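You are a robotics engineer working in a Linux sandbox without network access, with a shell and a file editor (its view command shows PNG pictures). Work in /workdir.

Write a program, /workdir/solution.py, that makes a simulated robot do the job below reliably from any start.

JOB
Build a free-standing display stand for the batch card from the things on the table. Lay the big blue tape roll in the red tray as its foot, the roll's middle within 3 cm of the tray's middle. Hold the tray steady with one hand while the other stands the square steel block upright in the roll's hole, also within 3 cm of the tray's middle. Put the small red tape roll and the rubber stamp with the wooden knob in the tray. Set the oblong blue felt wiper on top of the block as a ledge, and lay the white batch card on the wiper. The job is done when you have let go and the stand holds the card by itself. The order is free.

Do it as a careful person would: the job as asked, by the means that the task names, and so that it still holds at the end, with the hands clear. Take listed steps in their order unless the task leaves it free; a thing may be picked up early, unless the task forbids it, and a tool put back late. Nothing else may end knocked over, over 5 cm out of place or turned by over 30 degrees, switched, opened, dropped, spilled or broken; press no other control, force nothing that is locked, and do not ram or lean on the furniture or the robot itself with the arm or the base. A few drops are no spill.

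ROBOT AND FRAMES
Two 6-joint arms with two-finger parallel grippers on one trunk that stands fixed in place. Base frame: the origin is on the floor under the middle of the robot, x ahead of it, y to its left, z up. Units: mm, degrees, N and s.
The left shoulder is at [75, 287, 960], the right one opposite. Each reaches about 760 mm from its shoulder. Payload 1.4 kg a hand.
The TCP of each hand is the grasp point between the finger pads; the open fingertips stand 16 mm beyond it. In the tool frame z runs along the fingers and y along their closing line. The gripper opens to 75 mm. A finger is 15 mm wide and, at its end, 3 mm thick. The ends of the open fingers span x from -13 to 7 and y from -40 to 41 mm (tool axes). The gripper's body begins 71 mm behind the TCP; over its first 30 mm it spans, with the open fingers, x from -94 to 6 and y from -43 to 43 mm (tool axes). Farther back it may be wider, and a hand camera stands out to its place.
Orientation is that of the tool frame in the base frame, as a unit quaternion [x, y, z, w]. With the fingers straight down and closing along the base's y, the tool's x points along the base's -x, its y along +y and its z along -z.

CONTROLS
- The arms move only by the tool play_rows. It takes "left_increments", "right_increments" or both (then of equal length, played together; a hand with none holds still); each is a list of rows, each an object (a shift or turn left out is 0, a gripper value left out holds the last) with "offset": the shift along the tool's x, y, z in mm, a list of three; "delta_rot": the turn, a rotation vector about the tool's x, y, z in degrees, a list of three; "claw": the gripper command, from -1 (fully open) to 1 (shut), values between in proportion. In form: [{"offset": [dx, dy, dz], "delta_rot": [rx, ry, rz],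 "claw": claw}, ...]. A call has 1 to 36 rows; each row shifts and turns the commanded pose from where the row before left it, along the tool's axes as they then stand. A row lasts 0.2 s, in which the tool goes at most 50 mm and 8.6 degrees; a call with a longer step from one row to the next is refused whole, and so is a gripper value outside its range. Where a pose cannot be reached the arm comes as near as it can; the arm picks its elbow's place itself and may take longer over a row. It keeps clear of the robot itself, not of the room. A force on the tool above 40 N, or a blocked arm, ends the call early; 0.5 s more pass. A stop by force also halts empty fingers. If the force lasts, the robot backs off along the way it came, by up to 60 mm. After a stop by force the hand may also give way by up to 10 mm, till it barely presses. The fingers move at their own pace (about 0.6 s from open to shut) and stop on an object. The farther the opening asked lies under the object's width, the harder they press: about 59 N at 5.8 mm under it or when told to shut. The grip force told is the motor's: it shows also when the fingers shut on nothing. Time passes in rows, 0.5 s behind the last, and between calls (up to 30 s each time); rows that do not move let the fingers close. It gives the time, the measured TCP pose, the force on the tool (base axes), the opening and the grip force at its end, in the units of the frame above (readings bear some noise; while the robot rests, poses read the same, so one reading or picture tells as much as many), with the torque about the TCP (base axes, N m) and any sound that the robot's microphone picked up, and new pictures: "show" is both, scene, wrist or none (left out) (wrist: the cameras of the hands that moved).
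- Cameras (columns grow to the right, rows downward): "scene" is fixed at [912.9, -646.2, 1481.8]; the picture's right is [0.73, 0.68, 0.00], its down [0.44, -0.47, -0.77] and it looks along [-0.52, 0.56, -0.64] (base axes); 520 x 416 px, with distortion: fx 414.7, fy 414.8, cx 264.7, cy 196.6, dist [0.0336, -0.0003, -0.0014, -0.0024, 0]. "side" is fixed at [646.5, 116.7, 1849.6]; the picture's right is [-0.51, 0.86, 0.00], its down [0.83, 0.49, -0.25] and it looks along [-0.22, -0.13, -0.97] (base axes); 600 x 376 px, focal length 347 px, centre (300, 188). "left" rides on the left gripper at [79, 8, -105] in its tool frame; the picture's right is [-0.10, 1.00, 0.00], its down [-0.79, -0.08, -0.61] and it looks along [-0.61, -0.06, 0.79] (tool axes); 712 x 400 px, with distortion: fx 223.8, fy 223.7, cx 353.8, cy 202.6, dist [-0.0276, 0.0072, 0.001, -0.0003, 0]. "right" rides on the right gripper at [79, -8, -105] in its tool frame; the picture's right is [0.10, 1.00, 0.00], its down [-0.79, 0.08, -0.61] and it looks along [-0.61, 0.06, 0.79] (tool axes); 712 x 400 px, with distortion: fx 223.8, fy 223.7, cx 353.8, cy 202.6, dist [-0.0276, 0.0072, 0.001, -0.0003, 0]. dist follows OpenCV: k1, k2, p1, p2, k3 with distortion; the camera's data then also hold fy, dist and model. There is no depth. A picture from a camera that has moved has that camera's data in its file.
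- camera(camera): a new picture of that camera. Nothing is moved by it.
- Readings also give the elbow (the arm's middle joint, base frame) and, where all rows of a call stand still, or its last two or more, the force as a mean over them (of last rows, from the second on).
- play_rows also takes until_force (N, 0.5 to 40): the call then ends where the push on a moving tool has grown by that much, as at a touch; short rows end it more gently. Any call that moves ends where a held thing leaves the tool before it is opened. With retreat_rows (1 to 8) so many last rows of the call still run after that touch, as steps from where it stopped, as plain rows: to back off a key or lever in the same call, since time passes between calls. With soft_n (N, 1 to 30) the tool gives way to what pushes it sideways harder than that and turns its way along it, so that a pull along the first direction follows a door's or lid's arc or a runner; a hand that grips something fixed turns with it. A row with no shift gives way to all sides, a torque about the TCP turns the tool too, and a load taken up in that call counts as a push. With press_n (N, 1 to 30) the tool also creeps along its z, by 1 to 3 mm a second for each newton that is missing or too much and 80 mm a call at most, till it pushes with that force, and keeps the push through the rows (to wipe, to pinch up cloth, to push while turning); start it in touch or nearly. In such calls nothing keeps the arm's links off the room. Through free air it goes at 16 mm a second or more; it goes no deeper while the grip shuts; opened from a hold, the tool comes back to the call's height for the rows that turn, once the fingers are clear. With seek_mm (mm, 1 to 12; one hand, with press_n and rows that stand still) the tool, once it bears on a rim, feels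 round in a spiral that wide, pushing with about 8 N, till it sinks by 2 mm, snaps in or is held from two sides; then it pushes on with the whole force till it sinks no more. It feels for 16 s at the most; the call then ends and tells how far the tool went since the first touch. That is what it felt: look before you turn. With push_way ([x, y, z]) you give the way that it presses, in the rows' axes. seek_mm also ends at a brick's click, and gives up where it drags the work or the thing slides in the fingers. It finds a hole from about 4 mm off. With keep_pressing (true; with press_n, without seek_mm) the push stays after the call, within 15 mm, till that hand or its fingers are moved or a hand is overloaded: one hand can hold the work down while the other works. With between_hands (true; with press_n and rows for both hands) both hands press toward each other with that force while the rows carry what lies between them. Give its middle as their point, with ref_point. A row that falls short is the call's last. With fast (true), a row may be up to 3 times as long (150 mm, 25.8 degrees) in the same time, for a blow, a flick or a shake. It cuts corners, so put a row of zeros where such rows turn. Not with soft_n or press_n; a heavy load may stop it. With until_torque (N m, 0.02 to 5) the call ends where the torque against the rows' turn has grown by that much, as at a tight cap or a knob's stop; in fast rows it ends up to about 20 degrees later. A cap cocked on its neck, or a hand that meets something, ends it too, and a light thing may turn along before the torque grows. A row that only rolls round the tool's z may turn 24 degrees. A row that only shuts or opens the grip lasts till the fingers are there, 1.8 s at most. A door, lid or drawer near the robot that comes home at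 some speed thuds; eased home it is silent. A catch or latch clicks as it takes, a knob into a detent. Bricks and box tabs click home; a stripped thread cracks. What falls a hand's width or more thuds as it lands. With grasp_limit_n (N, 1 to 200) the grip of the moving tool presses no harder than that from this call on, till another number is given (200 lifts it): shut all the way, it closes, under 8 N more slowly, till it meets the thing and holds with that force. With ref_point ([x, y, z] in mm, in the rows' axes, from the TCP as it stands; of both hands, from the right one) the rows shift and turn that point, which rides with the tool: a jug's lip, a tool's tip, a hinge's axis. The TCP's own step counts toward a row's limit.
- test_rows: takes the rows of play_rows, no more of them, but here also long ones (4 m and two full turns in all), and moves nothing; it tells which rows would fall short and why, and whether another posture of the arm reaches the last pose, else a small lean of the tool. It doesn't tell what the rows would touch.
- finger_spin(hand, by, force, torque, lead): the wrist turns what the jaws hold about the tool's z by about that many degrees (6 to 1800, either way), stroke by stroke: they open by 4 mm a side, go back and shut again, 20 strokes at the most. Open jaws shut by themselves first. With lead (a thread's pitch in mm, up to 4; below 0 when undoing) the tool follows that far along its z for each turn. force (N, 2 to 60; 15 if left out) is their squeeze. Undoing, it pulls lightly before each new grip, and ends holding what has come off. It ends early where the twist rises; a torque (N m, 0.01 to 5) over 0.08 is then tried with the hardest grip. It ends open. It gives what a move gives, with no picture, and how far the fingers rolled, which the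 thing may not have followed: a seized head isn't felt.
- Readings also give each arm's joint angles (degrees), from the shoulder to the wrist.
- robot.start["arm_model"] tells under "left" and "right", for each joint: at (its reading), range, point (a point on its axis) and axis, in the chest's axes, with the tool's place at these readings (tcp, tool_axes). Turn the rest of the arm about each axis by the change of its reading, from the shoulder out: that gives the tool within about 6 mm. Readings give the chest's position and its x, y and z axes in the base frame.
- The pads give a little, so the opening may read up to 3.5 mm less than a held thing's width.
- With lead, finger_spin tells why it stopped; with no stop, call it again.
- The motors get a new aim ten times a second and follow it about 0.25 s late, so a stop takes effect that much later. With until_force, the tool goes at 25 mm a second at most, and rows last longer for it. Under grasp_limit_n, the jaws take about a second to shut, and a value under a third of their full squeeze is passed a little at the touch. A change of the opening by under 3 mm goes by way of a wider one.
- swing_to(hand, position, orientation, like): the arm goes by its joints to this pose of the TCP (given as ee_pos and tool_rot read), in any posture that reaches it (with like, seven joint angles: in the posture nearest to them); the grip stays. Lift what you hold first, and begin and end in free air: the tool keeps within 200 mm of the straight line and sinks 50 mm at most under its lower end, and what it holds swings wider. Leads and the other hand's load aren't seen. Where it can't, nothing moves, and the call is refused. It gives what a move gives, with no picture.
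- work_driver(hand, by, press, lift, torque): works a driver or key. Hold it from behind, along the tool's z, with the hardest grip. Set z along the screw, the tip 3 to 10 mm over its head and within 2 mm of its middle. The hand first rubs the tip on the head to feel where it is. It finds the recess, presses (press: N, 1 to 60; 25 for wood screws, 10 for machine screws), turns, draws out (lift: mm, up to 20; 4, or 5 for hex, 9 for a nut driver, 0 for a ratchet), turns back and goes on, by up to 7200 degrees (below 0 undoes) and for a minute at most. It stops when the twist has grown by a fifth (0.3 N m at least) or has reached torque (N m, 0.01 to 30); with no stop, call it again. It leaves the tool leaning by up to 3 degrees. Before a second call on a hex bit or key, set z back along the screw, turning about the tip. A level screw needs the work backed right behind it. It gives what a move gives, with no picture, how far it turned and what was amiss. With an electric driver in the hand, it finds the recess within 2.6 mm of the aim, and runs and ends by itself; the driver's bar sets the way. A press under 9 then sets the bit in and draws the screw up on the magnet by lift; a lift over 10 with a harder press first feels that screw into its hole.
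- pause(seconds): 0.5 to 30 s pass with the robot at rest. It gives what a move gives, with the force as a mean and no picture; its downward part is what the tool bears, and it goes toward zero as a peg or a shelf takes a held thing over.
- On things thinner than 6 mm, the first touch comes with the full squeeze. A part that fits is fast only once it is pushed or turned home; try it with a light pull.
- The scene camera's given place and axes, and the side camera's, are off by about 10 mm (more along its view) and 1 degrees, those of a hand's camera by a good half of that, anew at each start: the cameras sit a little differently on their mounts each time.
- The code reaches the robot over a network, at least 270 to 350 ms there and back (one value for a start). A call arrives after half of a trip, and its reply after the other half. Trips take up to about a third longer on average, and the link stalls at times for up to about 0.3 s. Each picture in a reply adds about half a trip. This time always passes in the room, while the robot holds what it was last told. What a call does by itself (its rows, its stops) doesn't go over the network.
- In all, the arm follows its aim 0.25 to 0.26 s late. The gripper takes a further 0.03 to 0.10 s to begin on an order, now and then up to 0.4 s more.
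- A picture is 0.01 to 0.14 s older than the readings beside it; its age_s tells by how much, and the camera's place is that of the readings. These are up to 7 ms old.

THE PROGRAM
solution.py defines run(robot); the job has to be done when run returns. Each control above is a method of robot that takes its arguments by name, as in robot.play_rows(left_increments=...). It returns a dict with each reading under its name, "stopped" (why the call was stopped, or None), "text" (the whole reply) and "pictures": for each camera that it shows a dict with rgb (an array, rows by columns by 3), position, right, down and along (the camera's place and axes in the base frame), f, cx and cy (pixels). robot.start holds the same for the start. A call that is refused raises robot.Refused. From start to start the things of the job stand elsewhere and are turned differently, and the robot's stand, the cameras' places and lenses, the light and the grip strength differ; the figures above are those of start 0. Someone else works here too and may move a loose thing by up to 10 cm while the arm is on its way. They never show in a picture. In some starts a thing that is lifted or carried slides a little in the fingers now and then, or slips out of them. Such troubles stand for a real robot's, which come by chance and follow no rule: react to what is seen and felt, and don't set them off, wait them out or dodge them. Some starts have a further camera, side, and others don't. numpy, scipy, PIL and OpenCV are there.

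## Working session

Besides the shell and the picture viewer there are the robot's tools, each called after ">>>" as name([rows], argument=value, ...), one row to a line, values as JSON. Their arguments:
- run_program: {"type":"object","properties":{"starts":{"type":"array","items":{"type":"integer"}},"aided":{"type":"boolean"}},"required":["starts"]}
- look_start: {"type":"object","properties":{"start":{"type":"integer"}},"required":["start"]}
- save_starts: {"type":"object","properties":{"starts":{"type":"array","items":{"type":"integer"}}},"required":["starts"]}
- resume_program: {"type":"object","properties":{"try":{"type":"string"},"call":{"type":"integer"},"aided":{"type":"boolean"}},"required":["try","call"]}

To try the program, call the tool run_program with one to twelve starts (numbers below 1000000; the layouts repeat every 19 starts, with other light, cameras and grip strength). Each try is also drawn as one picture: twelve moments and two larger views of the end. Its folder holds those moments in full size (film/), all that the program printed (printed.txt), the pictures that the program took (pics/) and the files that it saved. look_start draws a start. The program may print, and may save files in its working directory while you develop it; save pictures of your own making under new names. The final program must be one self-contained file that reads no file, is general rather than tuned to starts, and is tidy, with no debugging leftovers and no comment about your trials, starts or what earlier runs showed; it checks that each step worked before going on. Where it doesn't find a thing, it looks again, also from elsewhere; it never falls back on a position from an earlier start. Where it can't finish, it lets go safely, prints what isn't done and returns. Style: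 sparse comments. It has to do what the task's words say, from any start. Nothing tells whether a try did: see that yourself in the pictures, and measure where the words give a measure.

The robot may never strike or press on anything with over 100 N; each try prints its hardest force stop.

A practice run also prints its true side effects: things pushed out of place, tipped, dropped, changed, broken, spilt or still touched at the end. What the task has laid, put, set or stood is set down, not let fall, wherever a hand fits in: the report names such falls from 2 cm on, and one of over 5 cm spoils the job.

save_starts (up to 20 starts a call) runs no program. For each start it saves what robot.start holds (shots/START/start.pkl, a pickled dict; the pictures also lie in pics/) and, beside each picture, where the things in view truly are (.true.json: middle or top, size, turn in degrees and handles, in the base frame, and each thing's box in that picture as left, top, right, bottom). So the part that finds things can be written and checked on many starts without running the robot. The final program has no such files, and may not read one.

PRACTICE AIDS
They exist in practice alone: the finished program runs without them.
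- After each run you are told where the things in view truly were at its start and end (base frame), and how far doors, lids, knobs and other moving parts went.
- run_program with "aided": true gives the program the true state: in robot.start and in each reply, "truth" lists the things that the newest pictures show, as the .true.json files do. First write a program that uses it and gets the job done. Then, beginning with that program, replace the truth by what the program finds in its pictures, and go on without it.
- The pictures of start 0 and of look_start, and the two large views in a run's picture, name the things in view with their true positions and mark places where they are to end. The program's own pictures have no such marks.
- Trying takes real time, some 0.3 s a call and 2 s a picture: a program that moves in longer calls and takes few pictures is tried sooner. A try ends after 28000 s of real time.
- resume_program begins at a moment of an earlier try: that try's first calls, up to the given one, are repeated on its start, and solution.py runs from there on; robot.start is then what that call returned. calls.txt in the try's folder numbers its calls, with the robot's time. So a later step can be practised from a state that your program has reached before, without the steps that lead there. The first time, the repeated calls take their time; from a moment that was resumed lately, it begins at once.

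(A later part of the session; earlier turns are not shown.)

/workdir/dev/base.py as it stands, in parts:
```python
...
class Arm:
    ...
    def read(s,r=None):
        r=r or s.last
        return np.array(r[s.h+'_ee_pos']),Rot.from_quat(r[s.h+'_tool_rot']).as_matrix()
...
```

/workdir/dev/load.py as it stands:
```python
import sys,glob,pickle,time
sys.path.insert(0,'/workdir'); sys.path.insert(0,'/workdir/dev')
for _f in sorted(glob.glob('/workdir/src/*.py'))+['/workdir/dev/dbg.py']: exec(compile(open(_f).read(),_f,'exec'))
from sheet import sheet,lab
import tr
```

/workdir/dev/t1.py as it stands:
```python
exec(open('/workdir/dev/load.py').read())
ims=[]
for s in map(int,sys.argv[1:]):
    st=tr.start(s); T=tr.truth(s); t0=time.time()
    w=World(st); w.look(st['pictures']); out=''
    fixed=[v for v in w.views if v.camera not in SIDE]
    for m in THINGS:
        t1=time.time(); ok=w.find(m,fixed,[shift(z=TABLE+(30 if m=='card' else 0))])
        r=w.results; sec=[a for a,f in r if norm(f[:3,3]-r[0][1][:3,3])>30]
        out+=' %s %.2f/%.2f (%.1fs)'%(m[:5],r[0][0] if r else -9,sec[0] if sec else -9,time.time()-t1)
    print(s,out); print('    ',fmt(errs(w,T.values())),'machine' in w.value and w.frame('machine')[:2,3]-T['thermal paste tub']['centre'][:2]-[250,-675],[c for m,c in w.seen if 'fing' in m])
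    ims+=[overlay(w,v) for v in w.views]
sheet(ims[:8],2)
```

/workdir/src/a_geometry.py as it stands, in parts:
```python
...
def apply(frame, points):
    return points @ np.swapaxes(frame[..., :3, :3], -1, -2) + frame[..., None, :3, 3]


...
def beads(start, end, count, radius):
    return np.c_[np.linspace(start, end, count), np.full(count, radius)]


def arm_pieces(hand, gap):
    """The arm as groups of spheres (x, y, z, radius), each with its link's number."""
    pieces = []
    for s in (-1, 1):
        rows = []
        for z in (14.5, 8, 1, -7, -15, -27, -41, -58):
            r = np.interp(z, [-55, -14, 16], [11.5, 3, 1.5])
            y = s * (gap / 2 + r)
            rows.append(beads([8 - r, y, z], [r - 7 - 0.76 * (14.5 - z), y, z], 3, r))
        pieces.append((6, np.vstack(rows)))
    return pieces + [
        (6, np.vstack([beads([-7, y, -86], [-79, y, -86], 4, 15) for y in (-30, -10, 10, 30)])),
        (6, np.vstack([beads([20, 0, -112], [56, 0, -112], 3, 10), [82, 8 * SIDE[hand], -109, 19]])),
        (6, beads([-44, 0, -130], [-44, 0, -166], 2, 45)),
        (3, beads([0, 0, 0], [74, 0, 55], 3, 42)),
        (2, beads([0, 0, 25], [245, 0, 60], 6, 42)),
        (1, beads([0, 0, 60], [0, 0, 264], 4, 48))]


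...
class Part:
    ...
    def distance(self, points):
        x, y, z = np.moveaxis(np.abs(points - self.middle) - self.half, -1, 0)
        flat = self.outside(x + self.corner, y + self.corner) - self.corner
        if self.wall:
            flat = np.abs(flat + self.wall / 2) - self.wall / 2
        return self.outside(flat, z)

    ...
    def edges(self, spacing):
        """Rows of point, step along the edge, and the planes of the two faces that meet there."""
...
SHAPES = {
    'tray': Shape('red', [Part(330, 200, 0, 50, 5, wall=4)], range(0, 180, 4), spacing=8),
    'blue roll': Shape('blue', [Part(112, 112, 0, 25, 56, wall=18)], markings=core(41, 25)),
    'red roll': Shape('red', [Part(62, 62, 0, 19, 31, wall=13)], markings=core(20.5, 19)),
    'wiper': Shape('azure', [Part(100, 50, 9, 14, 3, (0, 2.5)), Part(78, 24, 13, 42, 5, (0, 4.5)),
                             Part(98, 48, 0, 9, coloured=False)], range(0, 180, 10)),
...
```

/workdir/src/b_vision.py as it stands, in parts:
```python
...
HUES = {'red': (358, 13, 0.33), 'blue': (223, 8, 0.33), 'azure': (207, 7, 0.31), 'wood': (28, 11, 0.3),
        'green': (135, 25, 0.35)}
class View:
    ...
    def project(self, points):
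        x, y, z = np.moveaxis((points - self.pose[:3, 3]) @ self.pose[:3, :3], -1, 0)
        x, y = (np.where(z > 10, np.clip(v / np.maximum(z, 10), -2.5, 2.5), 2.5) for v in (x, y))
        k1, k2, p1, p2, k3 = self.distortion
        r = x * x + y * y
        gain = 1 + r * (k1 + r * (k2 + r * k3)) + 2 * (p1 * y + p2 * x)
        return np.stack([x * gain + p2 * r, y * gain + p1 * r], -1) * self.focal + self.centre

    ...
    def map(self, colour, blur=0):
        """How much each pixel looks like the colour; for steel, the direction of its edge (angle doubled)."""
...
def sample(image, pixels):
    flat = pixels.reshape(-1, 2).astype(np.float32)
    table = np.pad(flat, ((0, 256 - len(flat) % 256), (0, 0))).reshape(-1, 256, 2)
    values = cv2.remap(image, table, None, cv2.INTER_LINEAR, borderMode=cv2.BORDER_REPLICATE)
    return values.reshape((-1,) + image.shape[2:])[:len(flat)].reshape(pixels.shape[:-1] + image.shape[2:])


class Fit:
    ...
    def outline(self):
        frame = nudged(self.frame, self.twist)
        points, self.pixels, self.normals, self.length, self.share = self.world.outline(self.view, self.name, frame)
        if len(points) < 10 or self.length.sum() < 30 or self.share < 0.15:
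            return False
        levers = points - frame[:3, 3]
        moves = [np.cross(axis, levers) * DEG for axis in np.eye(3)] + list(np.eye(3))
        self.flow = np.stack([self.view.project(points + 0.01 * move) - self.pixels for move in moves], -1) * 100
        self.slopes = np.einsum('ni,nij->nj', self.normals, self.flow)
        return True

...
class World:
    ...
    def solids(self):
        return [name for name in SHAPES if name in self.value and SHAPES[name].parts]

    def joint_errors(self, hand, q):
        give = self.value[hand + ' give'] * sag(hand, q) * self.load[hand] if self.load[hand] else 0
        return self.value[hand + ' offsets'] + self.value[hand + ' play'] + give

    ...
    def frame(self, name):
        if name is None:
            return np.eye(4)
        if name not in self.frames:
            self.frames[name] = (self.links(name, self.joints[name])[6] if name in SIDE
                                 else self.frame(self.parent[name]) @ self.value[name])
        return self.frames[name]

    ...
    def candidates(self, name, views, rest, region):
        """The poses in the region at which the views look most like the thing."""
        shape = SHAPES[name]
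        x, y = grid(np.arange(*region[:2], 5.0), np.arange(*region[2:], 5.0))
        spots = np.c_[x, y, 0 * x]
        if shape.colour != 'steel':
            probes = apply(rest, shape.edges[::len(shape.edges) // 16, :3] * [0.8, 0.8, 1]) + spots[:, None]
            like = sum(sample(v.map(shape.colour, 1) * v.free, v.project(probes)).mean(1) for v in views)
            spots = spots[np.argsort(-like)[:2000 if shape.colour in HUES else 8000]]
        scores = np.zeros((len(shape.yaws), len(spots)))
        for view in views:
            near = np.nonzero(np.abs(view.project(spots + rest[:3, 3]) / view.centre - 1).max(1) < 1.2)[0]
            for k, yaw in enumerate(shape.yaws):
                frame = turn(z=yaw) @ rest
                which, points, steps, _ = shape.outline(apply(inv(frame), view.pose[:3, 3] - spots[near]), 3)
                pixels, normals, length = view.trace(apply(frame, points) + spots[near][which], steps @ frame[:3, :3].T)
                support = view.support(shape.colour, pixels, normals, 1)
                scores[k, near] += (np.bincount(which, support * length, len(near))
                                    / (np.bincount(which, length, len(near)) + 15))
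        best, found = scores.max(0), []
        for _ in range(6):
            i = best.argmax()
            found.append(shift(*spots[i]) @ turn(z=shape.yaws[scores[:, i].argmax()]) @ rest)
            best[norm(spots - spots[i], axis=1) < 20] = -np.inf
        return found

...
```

View /workdir/v/a.png

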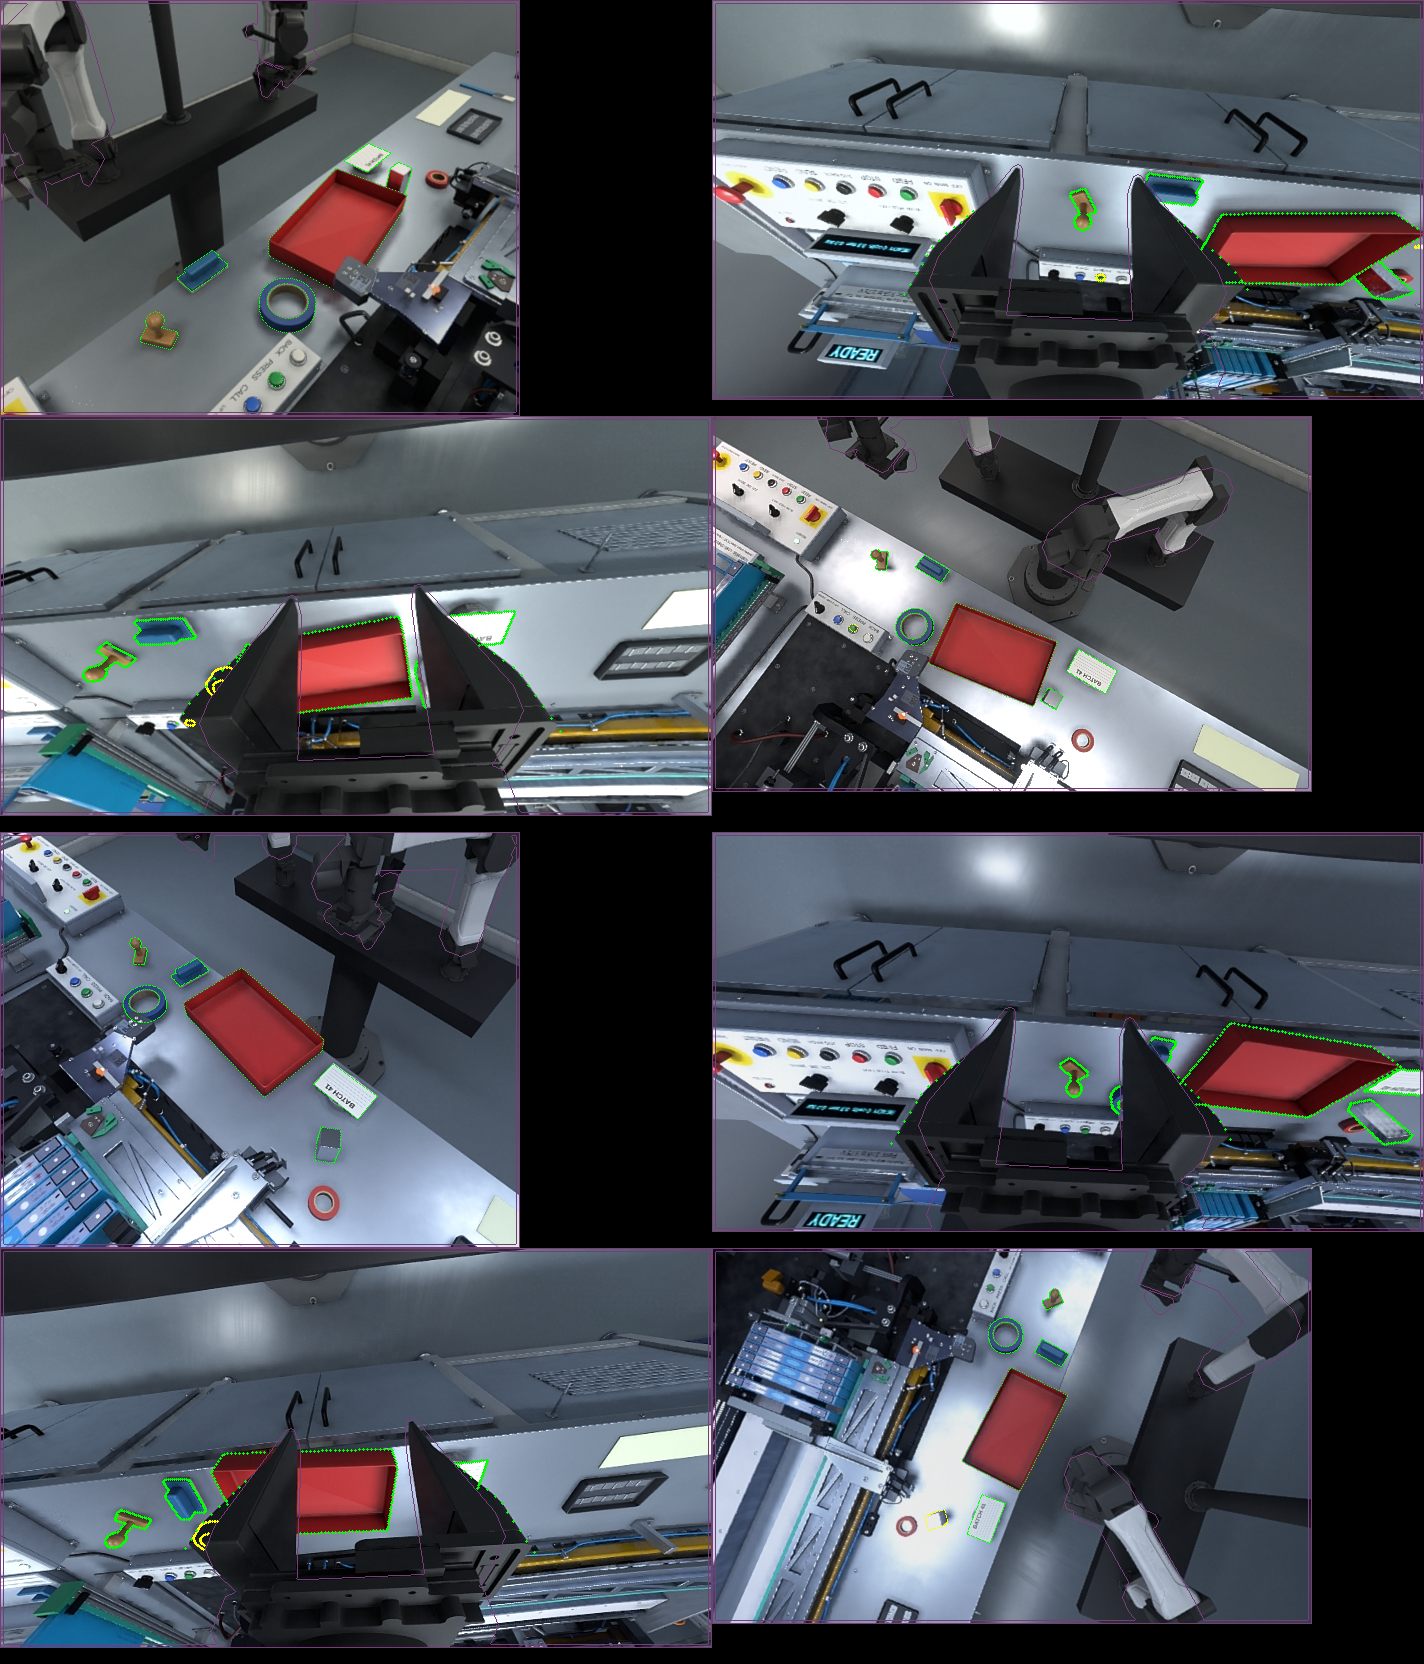

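```bash
cd /workdir; python - <<'E'
import re
p='src/a_geometry.py'; s=open(p).read()
s=s.replace("        rows = []\n        for z in (14.5,","        rows = [beads([8, s * (gap / 2 + 21), -52], [8, s * (gap / 2 + 21), -70], 2, 2)]\n        for z in (14.5,")
open(p,'w').write(s)
p='src/b_vision.py'; s=open(p).read()
s=s.replace("self.length.sum() < 30","self.length.sum() < 20")
s=s.replace("""        if shape.colour != 'steel':
            probes = apply(rest, shape.edges[::len(shape.edges) // 16, :3] * [0.8, 0.8, 1]) + spots[:, None]
            like = sum(sample(v.map(shape.colour, 1) * v.free, v.project(probes)).mean(1) for v in views)
            spots = spots[np.argsort(-like)[:2000 if shape.colour in HUES else 8000]]
""","""        middle = apply(rest, np.array([[0, 0, shape.height / 2]]))
        spots = spots[self.distance(spots + middle, set(self.solids()) - {name}) > 8]
        if shape.colour != 'steel':
            probes = shape.edges[::len(shape.edges) // 16, :3]
            like = sum(weight * sample(v.map(shape.colour, 1) * v.free,
                                       v.project(apply(rest, probes * [size, size, 1]) + spots[:, None])).mean(1)
                       for v in views for size, weight in ((0.7, 1), (1.8, -0.8 * (shape.colour in HUES))))
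            spots = spots[np.argsort(-like)[:1500 if shape.colour in HUES else 8000]]
""")
s=s.replace("""    def joint_errors(""","""    def distance(self, points, names):
        nearest = np.full(points.shape[:-1], 999.0)
        for name in names:
            local = apply(inv(self.frame(name)), points)
            for part in SHAPES[name].parts:
                nearest = np.minimum(nearest, part.distance(local))
        return nearest

    def joint_errors(""")
open(p,'w').write(s)
E
export OMP_NUM_THREADS=1 OPENBLAS_NUM_THREADS=1; (python dev/t1.py $(seq 0 18) > /tmp/o1 2>&1 &  python dev/t1.py $(seq 19 37) > /tmp/o2 2>&1; wait); cat /tmp/o1 /tmp/o2 | sed 's/ ([0-9.]*s)//g; s/\[.right.*//'
```

```text
0  tray 0.99/-0.19 blue  1.49/-0.74 red r 0.71/-0.11 wiper 0.56/-0.11 stamp 0.57/-0.29 machi 0.52/-0.09 card 1.10/0.04 block 0.34/0.01
     blue (4,-2,0|0) tray(5,-1,0|0) block(5,1,0|1) red r(5,2,0|0) stamp(4,-2,-0|-1) wiper(4,-2,0|1) card(3,3,-0|-0) [ 3.8 -1.5] ['left', 'right']
1  tray 1.25/0.22 blue  1.20/-0.81 red r 0.94/-0.13 wiper 0.61/-0.08 stamp 0.54/-0.25 machi 0.47/0.03 card 1.04/0.01 block 0.17/-0.05
     blue (2,-5,0|0) tray(0,-3,0|0) block(1,0,0|-0) red r(1,1,0|0) stamp(2,-6,-0|0) wiper(1,-5,0|-0) card(-1,-1,-0|0) [ 3.5 -7.3] ['left', 'right']
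2  tray 1.38/0.17 blue  1.53/-0.75 red r 1.08/-0.15 wiper 0.65/0.03 stamp 0.56/-0.20 machi 0.52/0.09 card 1.16/-0.02 block 0.24/-0.09
     blue (-4,3,0|0) tray(-3,4,0|-0) block(-3,5,0|0) red r(-4,5,0|0) stamp(-4,3,-0|-0) wiper(-4,3,0|-0) card(-3,5,-0|-0) [-2.4  0.7] ['left', 'right']
3  tray 1.23/-0.09 blue  1.46/-1.05 red r 0.90/-0.13 wiper 0.60/-0.11 stamp 0.60/-0.25 machi 0.68/-0.23 card 1.17/-0.15 block 0.18/0.16
     blue (-1,-3,0|0) tray(-2,-2,0|-0) block(-2,-1,0|0) red r(-2,-1,0|0) stamp(-1,-3,-0|-1) wiper(-2,-3,0|0) card(-2,-1,-0|0) [-1.3 -2. ] ['left', 'right']
4  tray 1.44/0.24 blue  1.42/-0.63 red r 0.84/-0.11 wiper 0.72/-0.07 stamp 0.52/-0.16 machi 0.54/0.03 card 1.27/0.22 block 0.59/0.13
     blue (13,3,0|0) tray(15,4,0|-0) block(15,6,0|-0) red r(16,6,0|0) stamp(13,3,-0|1) wiper(13,4,0|-0) card(15,7,-0|-0) [12.8  0.1] ['left', 'right']
5  tray 1.44/-9.00 blue  1.43/-0.60 red r 0.96/-0.14 wiper 0.59/-0.11 stamp 0.48/-0.23 machi 0.44/-0.26 card 1.23/-9.00 block 0.29/0.21
     blue (5,-3,0|0) tray(4,-2,0|0) block(4,1,0|-2) red r(3,1,0|0) stamp(5,-3,-0|2) wiper(4,-3,0|-0) card(4,1,-0|-0) [ 8.  -4.5] ['left', 'right']
6  tray 0.68/-0.16 blue  1.27/-1.00 red r 0.82/-0.10 wiper 0.65/-0.07 stamp 0.48/-0.22 machi 0.41/-0.22 card 0.69/0.07 block 0.13/-0.02
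     blue (5,-5,0|0) tray(4,-5,0|1) red r(2,-3,0|0) stamp(5,-5,-0|-2) wiper(5,-5,-0|1) card(3,-4,-0|0) [ 2.6 -5.1] ['left', 'right']
7  tray 1.12/0.24 blue  1.54/-0.82 red r 0.77/-0.15 wiper 0.70/-0.06 stamp 0.51/-0.19 machi 0.16/-0.21 card 1.03/0.04 block 0.12/0.06
     blue (2,3,0|0) tray(2,3,0|0) red r(2,6,0|0) stamp(2,3,-0|-1) wiper(2,2,0|-0) card(1,5,-0|0) [3.7 0.5] ['left', 'right']
8  tray 0.35/0.08 blue  1.54/-0.68 red r 0.83/-0.14 wiper 0.64/-0.05 stamp 0.59/-0.21 machi 0.60/-0.50 card 0.93/-0.02 block 0.49/0.06
     blue (4,-4,0|0) tray(5,-4,-0|0) block(5,-2,0|1) red r(5,-1,0|0) stamp(4,-4,-0|-0) wiper(4,-4,0|0) card(5,-2,-0|-0) [ 4.5 -5.4] ['left', 'right']
9  tray 1.25/-0.13 blue  1.09/-0.57 red r 0.91/-0.14 wiper 0.65/-0.04 stamp 0.56/-0.20 machi 0.52/-0.42 card 1.03/-9.00 block 0.04/-0.04
     blue (-6,-5,0|0) tray(-4,-4,-0|-1) red r(-1,-2,0|0) stamp(-7,-3,-0|-0) wiper(-6,-3,0|-0) card(-2,-1,-0|-0) [-5.7 -8.7] ['left', 'right']
10  tray 1.35/0.18 blue  0.78/-0.63 red r 1.15/-0.13 wiper 0.59/-0.14 stamp 0.52/-0.33 machi 0.21/0.07 card 1.19/0.35 block 0.17/0.16
     blue (-3,-3,0|0) tray(-3,-2,0|-0) block(-2,-1,0|1) red r(-0,1,0|0) stamp(-5,-3,-0|-0) wiper(-4,-2,0|0) card(-3,1,-0|-0) [134.8 271.2] ['left', 'right']
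11  tray 1.03/0.89 blue  1.14/-1.02 red r 0.74/-0.05 wiper 0.59/-0.04 stamp 0.42/-0.18 machi 0.41/-0.21 card 0.91/0.28 block 0.15/0.13
     blue (-2,1,0|0) tray(0,2,-0|-1) red r(1,6,0|0) stamp(-2,1,-0|-1) wiper(-1,1,0|0) card(1,6,-0|-0) [-0.5  0.4] ['left', 'right']
12  tray 1.25/-0.40 blue  0.96/-0.66 red r 1.19/-0.09 wiper 0.58/-0.01 stamp 0.50/-0.18 machi 0.46/-0.51 card 1.21/-9.00 block 0.31/-0.02
     blue (3,3,0|0) tray(4,3,-0|0) block(7,5,0|-1) red r(7,5,0|0) stamp(2,3,-0|3) wiper(3,3,-0|-0) card(6,5,-0|-0) [ 3.7 -1.3] ['left', 'right']
13  tray 1.16/0.69 blue  1.29/-0.54 red r 1.00/-0.07 wiper 0.34/-0.16 stamp 0.55/-0.19 machi 0.23/0.13 card 1.12/0.28 block 0.36/0.07
     blue (-1,6,0|0) tray(-1,6,0|0) block(-1,10,0|1) red r(-2,12,0|0) stamp(-1,6,-0|1) wiper(-2,5,0|0) card(-2,10,-0|0) [3.3 6.6] ['left', 'right']
14  tray 1.48/0.13 blue  1.47/-0.89 red r 1.06/-0.16 wiper 0.67/-0.09 stamp 0.53/-0.07 machi 0.32/-0.52 card 1.19/-9.00 block 0.13/-0.10
     blue (1,-5,0|0) tray(2,-5,-0|0) red r(4,-4,0|0) stamp(-0,-5,-0|1) wiper(0,-4,0|-1) card(2,-3,-0|-0) [ 1.5 -6.4] ['left', 'right']
15  tray 0.36/-0.05 blue  1.37/-0.77 red r 0.82/-0.09 wiper 0.67/-0.09 stamp 0.55/-0.18 machi 0.58/0.15 card 1.23/0.12 block 0.46/0.07
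     blue (-7,-4,0|0) tray(-6,-3,0|0) block(-6,-3,0|0) red r(-6,-3,0|0) stamp(-7,-4,-0|-1) wiper(-7,-4,0|0) card(-7,-2,-0|0) [-7.4 -4. ] ['left', 'right']
16  tray 1.51/0.28 blue  1.44/-0.92 red r 0.84/-0.10 wiper 0.65/-0.04 stamp 0.46/-0.16 machi 0.49/0.05 card 0.75/0.19 block 0.24/-0.02
     blue (1,-3,0|0) tray(0,-2,0|-0) block(1,-1,0|-0) red r(1,-0,0|0) stamp(0,-3,-0|-0) wiper(-0,-3,-0|-0) card(1,-1,-0|0) [ 0.5 -4.4] ['left', 'right']
17  tray 1.51/0.30 blue  1.36/-0.62 red r 1.09/-0.12 wiper 0.61/-0.01 stamp 0.50/-0.31 machi 0.50/-0.20 card 0.94/-9.00 block 0.39/-0.10
     blue (-0,1,0|0) tray(0,2,0|0) block(2,4,0|-1) red r(2,4,0|0) stamp(-1,1,-0|-0) wiper(-1,2,0|-1) card(1,5,-0|-0) [ 0.3 -3. ] ['left', 'right']
18  tray 0.40/0.12 blue  1.54/-0.68 red r 0.62/-0.18 wiper 0.63/-0.04 stamp 0.49/-0.23 machi 0.53/-0.51 card 1.11/0.05 block 0.39/0.23
     blue (-6,-3,0|0) tray(-6,-2,0|0) block(-6,0,0|0) red r(-7,1,0|0) stamp(-5,-3,-0|1) wiper(-6,-3,0|0) card(-7,1,-0|0) [-6.6 -3.3] ['left', 'right']
19  tray 0.85/0.05 blue  1.52/-0.95 red r 0.80/-0.12 wiper 0.65/-0.05 stamp 0.51/-0.27 machi 0.47/-0.24 card 0.82/-0.04 block 0.14/-0.04
     blue (4,3,0|0) tray(5,4,0|0) red r(8,5,0|0) stamp(2,4,-0|-0) wiper(3,4,0|0) card(-10,8,-0|-1) [3.4 2. ] ['left', 'right']
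20  tray 1.43/0.06 blue  0.94/-0.78 red r 0.95/-0.12 wiper 0.57/-0.09 stamp 0.52/-0.11 machi 0.28/0.03 card 1.18/0.02 block 0.19/0.07
     blue (-5,-2,0|0) tray(-4,-0,0|-0) block(-2,1,0|-2) red r(-1,1,0|0) stamp(-6,-1,-0|-0) wiper(-5,-1,0|-1) card(-3,1,-0|-0) [-6.5 -5.8] ['left', 'right']
21  tray 0.78/0.78 blue  1.56/-0.84 red r 0.45/-0.11 wiper 0.66/-0.03 stamp 0.66/-0.20 machi 0.62/-0.32 card 1.29/0.07 block 0.12/-0.01
     blue (-15,-7,0|0) tray(-13,-6,0|-0) red r(-14,-5,0|0) stamp(-15,-7,-0|-2) wiper(-15,-6,0|0) card(-14,-4,-0|-0) [-14.8  -8. ] ['left', 'right']
22  tray 0.85/-0.07 blue  1.51/-1.06 red r 0.96/-0.09 wiper 0.58/-0.06 stamp 0.55/-0.12 machi 0.60/-0.23 card 1.31/0.67 block 0.56/0.14
     blue (-0,-2,0|0) tray(-0,-1,0|-0) block(0,0,0|0) red r(-0,1,0|0) stamp(-0,-2,-0|-1) wiper(-1,-2,0|-0) card(-0,1,-0|-0) [ 0.8 -3.4] ['left', 'right']
23  tray 1.31/0.16 blue  1.30/-0.61 red r 1.00/-0.12 wiper 0.61/-0.03 stamp 0.50/-0.30 machi 0.33/-0.05 card 0.93/0.35 block 0.43/0.09
     blue (-8,-3,0|0) tray(-8,-2,-0|0) block(-8,-0,0|-1) red r(-8,0,0|0) stamp(-8,-4,-0|1) wiper(-8,-3,0|-0) card(-9,0,-0|-0) [-7.8 -5.2] ['left', 'right']
24  tray 1.33/-0.20 blue  1.37/-0.65 red r 1.11/-0.07 wiper 0.69/-0.08 stamp 0.51/-0.14 machi 0.37/-0.48 card 1.14/-9.00 block 0.37/-0.06
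     blue (4,1,0|0) tray(4,3,0|0) block(3,2,0|-3) red r(2,5,0|0) stamp(5,2,-0|1) wiper(4,1,0|0) card(2,4,-0|0) [ 7.2 -0.8] ['left', 'right']
25  tray 1.20/-0.27 blue  1.26/-1.03 red r 0.82/-0.14 wiper 0.80/-0.02 stamp 0.56/-0.28 machi 0.62/-0.09 card 1.02/-0.29 block 0.23/-0.02
     blue (6,-1,0|0) tray(7,0,0|0) block(9,1,0|1) red r(9,2,0|0) stamp(6,-0,-0|1) wiper(6,-0,-0|-0) card(9,3,-0|-0) [ 5.2 -2.3] ['left', 'right']
26  tray 1.09/0.14 blue  1.50/-1.01 red r 0.56/-0.14 wiper 0.64/-0.06 stamp 0.33/-0.30 machi 0.28/-0.45 card 0.39/0.04 block 0.23/0.17
     blue (1,2,0|0) tray(1,1,-0|1) block(-1,2,0|-1) red r(-2,4,0|0) stamp(1,0,-0|2) wiper(1,1,-0|0) card(-0,6,-0|0) [3. 1.] ['left', 'right']
27  tray 1.27/0.20 blue  1.50/-0.71 red r 0.76/-0.14 wiper 0.63/-0.04 stamp 0.47/-0.21 machi 0.43/-0.24 card 0.77/-0.35 block 0.36/0.19
     blue (1,-3,0|0) tray(4,-2,-0|-0) block(6,0,0|-1) red r(7,3,0|0) stamp(0,-2,-0|-0) wiper(1,-2,0|-0) card(-10,3,-0|-0) [ 0.9 -4.4] ['left', 'right']
28  tray 1.01/0.13 blue  1.42/-0.98 red r 0.81/-0.14 wiper 0.63/0.00 stamp 0.47/-0.17 machi 0.47/-0.44 card 0.65/-0.24 block 0.34/0.21
     blue (-3,1,0|0) tray(-4,1,0|0) block(72,304,0|-22) red r(-7,2,0|0) stamp(-2,0,-0|0) wiper(-3,0,0|1) card(-6,3,-0|0) [-0.7  1.1] ['left', 'right']
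29  tray 1.17/0.24 blue  1.22/-1.01 red r 0.65/-0.10 wiper 0.65/-0.08 stamp 0.59/-0.32 machi 0.60/0.00 card 1.04/0.11 block 0.15/0.01
     blue (0,-1,0|0) tray(2,-0,0|-1) block(-182,-31,0|-19) red r(4,1,0|0) stamp(-1,-1,-0|-1) wiper(-0,-0,0|0) card(3,2,-0|-0) [-1.5 -4.5] ['left', 'right']
30  tray 1.38/0.57 blue  1.28/-1.01 red r 0.70/-0.10 wiper 0.61/-0.03 stamp 0.46/-0.22 machi 0.40/-0.22 card 0.73/-0.29 block 0.13/0.11
     blue (-2,-6,0|0) tray(-1,-5,-0|-1) red r(-1,-4,0|0) stamp(-2,-6,-0|-0) wiper(-1,-6,0|0) card(0,-3,-0|-0) [-0.7 -6.6] ['left', 'right']
31  tray 0.29/-0.00 blue  1.28/-1.03 red r 0.71/-0.14 wiper 0.65/-0.03 stamp 0.47/-0.20 machi 0.33/-0.23 card 0.89/0.08 block 0.36/0.22
     blue (2,-2,0|0) tray(2,-1,-0|-0) block(4,-1,0|-1) red r(5,-0,0|0) stamp(0,-1,-0|-0) wiper(1,-1,-0|-0) card(5,1,-0|-0) [ 2.  -2.7] ['left', 'right']
32  tray 1.14/0.27 blue  1.44/-0.86 red r 0.84/-0.08 wiper 0.62/-0.03 stamp 0.52/-0.17 machi 0.59/-0.25 card 1.02/-0.19 block 0.23/-0.11
     blue (2,14,0|0) tray(1,15,0|1) block(-0,16,0|1) red r(-1,19,0|0) stamp(2,14,-0|1) wiper(1,13,0|0) card(-1,17,-0|0) [ 0.6 13.1] ['left', 'right']
33  tray 1.38/0.04 blue  1.35/-0.71 red r 1.00/-0.13 wiper 0.65/-0.08 stamp 0.50/-0.12 machi 0.59/-0.23 card 1.23/0.17 block 0.10/0.07
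     blue (2,3,0|0) tray(4,4,-0|0) red r(8,5,0|0) stamp(0,4,-0|-1) wiper(1,4,-0|-1) card(4,6,-0|-0) [1.2 0.6] ['left', 'right']
34  tray 0.49/-0.16 blue  1.35/-0.63 red r 0.99/-0.12 wiper 0.65/-0.15 stamp 0.61/-0.15 machi 0.52/0.12 card 1.12/0.12 block 0.40/-0.00
     blue (-6,4,0|0) tray(-5,5,0|0) block(-4,6,0|-0) red r(-4,6,0|0) stamp(-7,4,-0|1) wiper(-6,5,0|-0) card(-5,6,-0|-0) [-6.3  2.2] ['left', 'right']
35  tray 1.10/0.60 blue  1.45/-1.02 red r 0.83/-0.08 wiper 0.70/-0.20 stamp 0.66/-0.19 machi 0.54/-0.48 card 1.16/0.14 block 0.39/0.00
     blue (-1,1,0|0) tray(-2,1,0|-0) block(-2,2,0|-1) red r(-2,2,0|0) stamp(-1,1,-0|-1) wiper(-1,1,-0|-0) card(-2,3,-0|0) [-1.5  0.9] ['left', 'right']
36  tray 0.69/0.07 blue  1.03/-0.28 red r 1.13/-0.12 wiper 0.64/-0.10 stamp 0.48/-0.18 machi 0.51/-0.30 card 1.25/-9.00 block -0.02/-0.09
     blue (6,-6,0|0) tray(6,-6,0|0) red r(6,-5,0|0) stamp(6,-7,-0|0) wiper(6,-6,0|-0) card(6,-5,-0|0) [ 4.8 -9.8] ['left', 'right']
37  tray 1.13/0.04 blue  1.55/-0.08 red r 0.43/-0.12 wiper 0.65/-0.04 stamp 0.44/-0.23 machi 0.37/-0.21 card 1.04/-0.01 block 0.45/0.24
     blue (2,-2,0|0) tray(1,-1,0|0) block(0,2,0|-0) red r(-1,2,0|0) stamp(3,-2,-0|-1) wiper(2,-2,0|0) card(-0,2,-0|0) [ 2.8 -1.7] ['left', 'right']
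```

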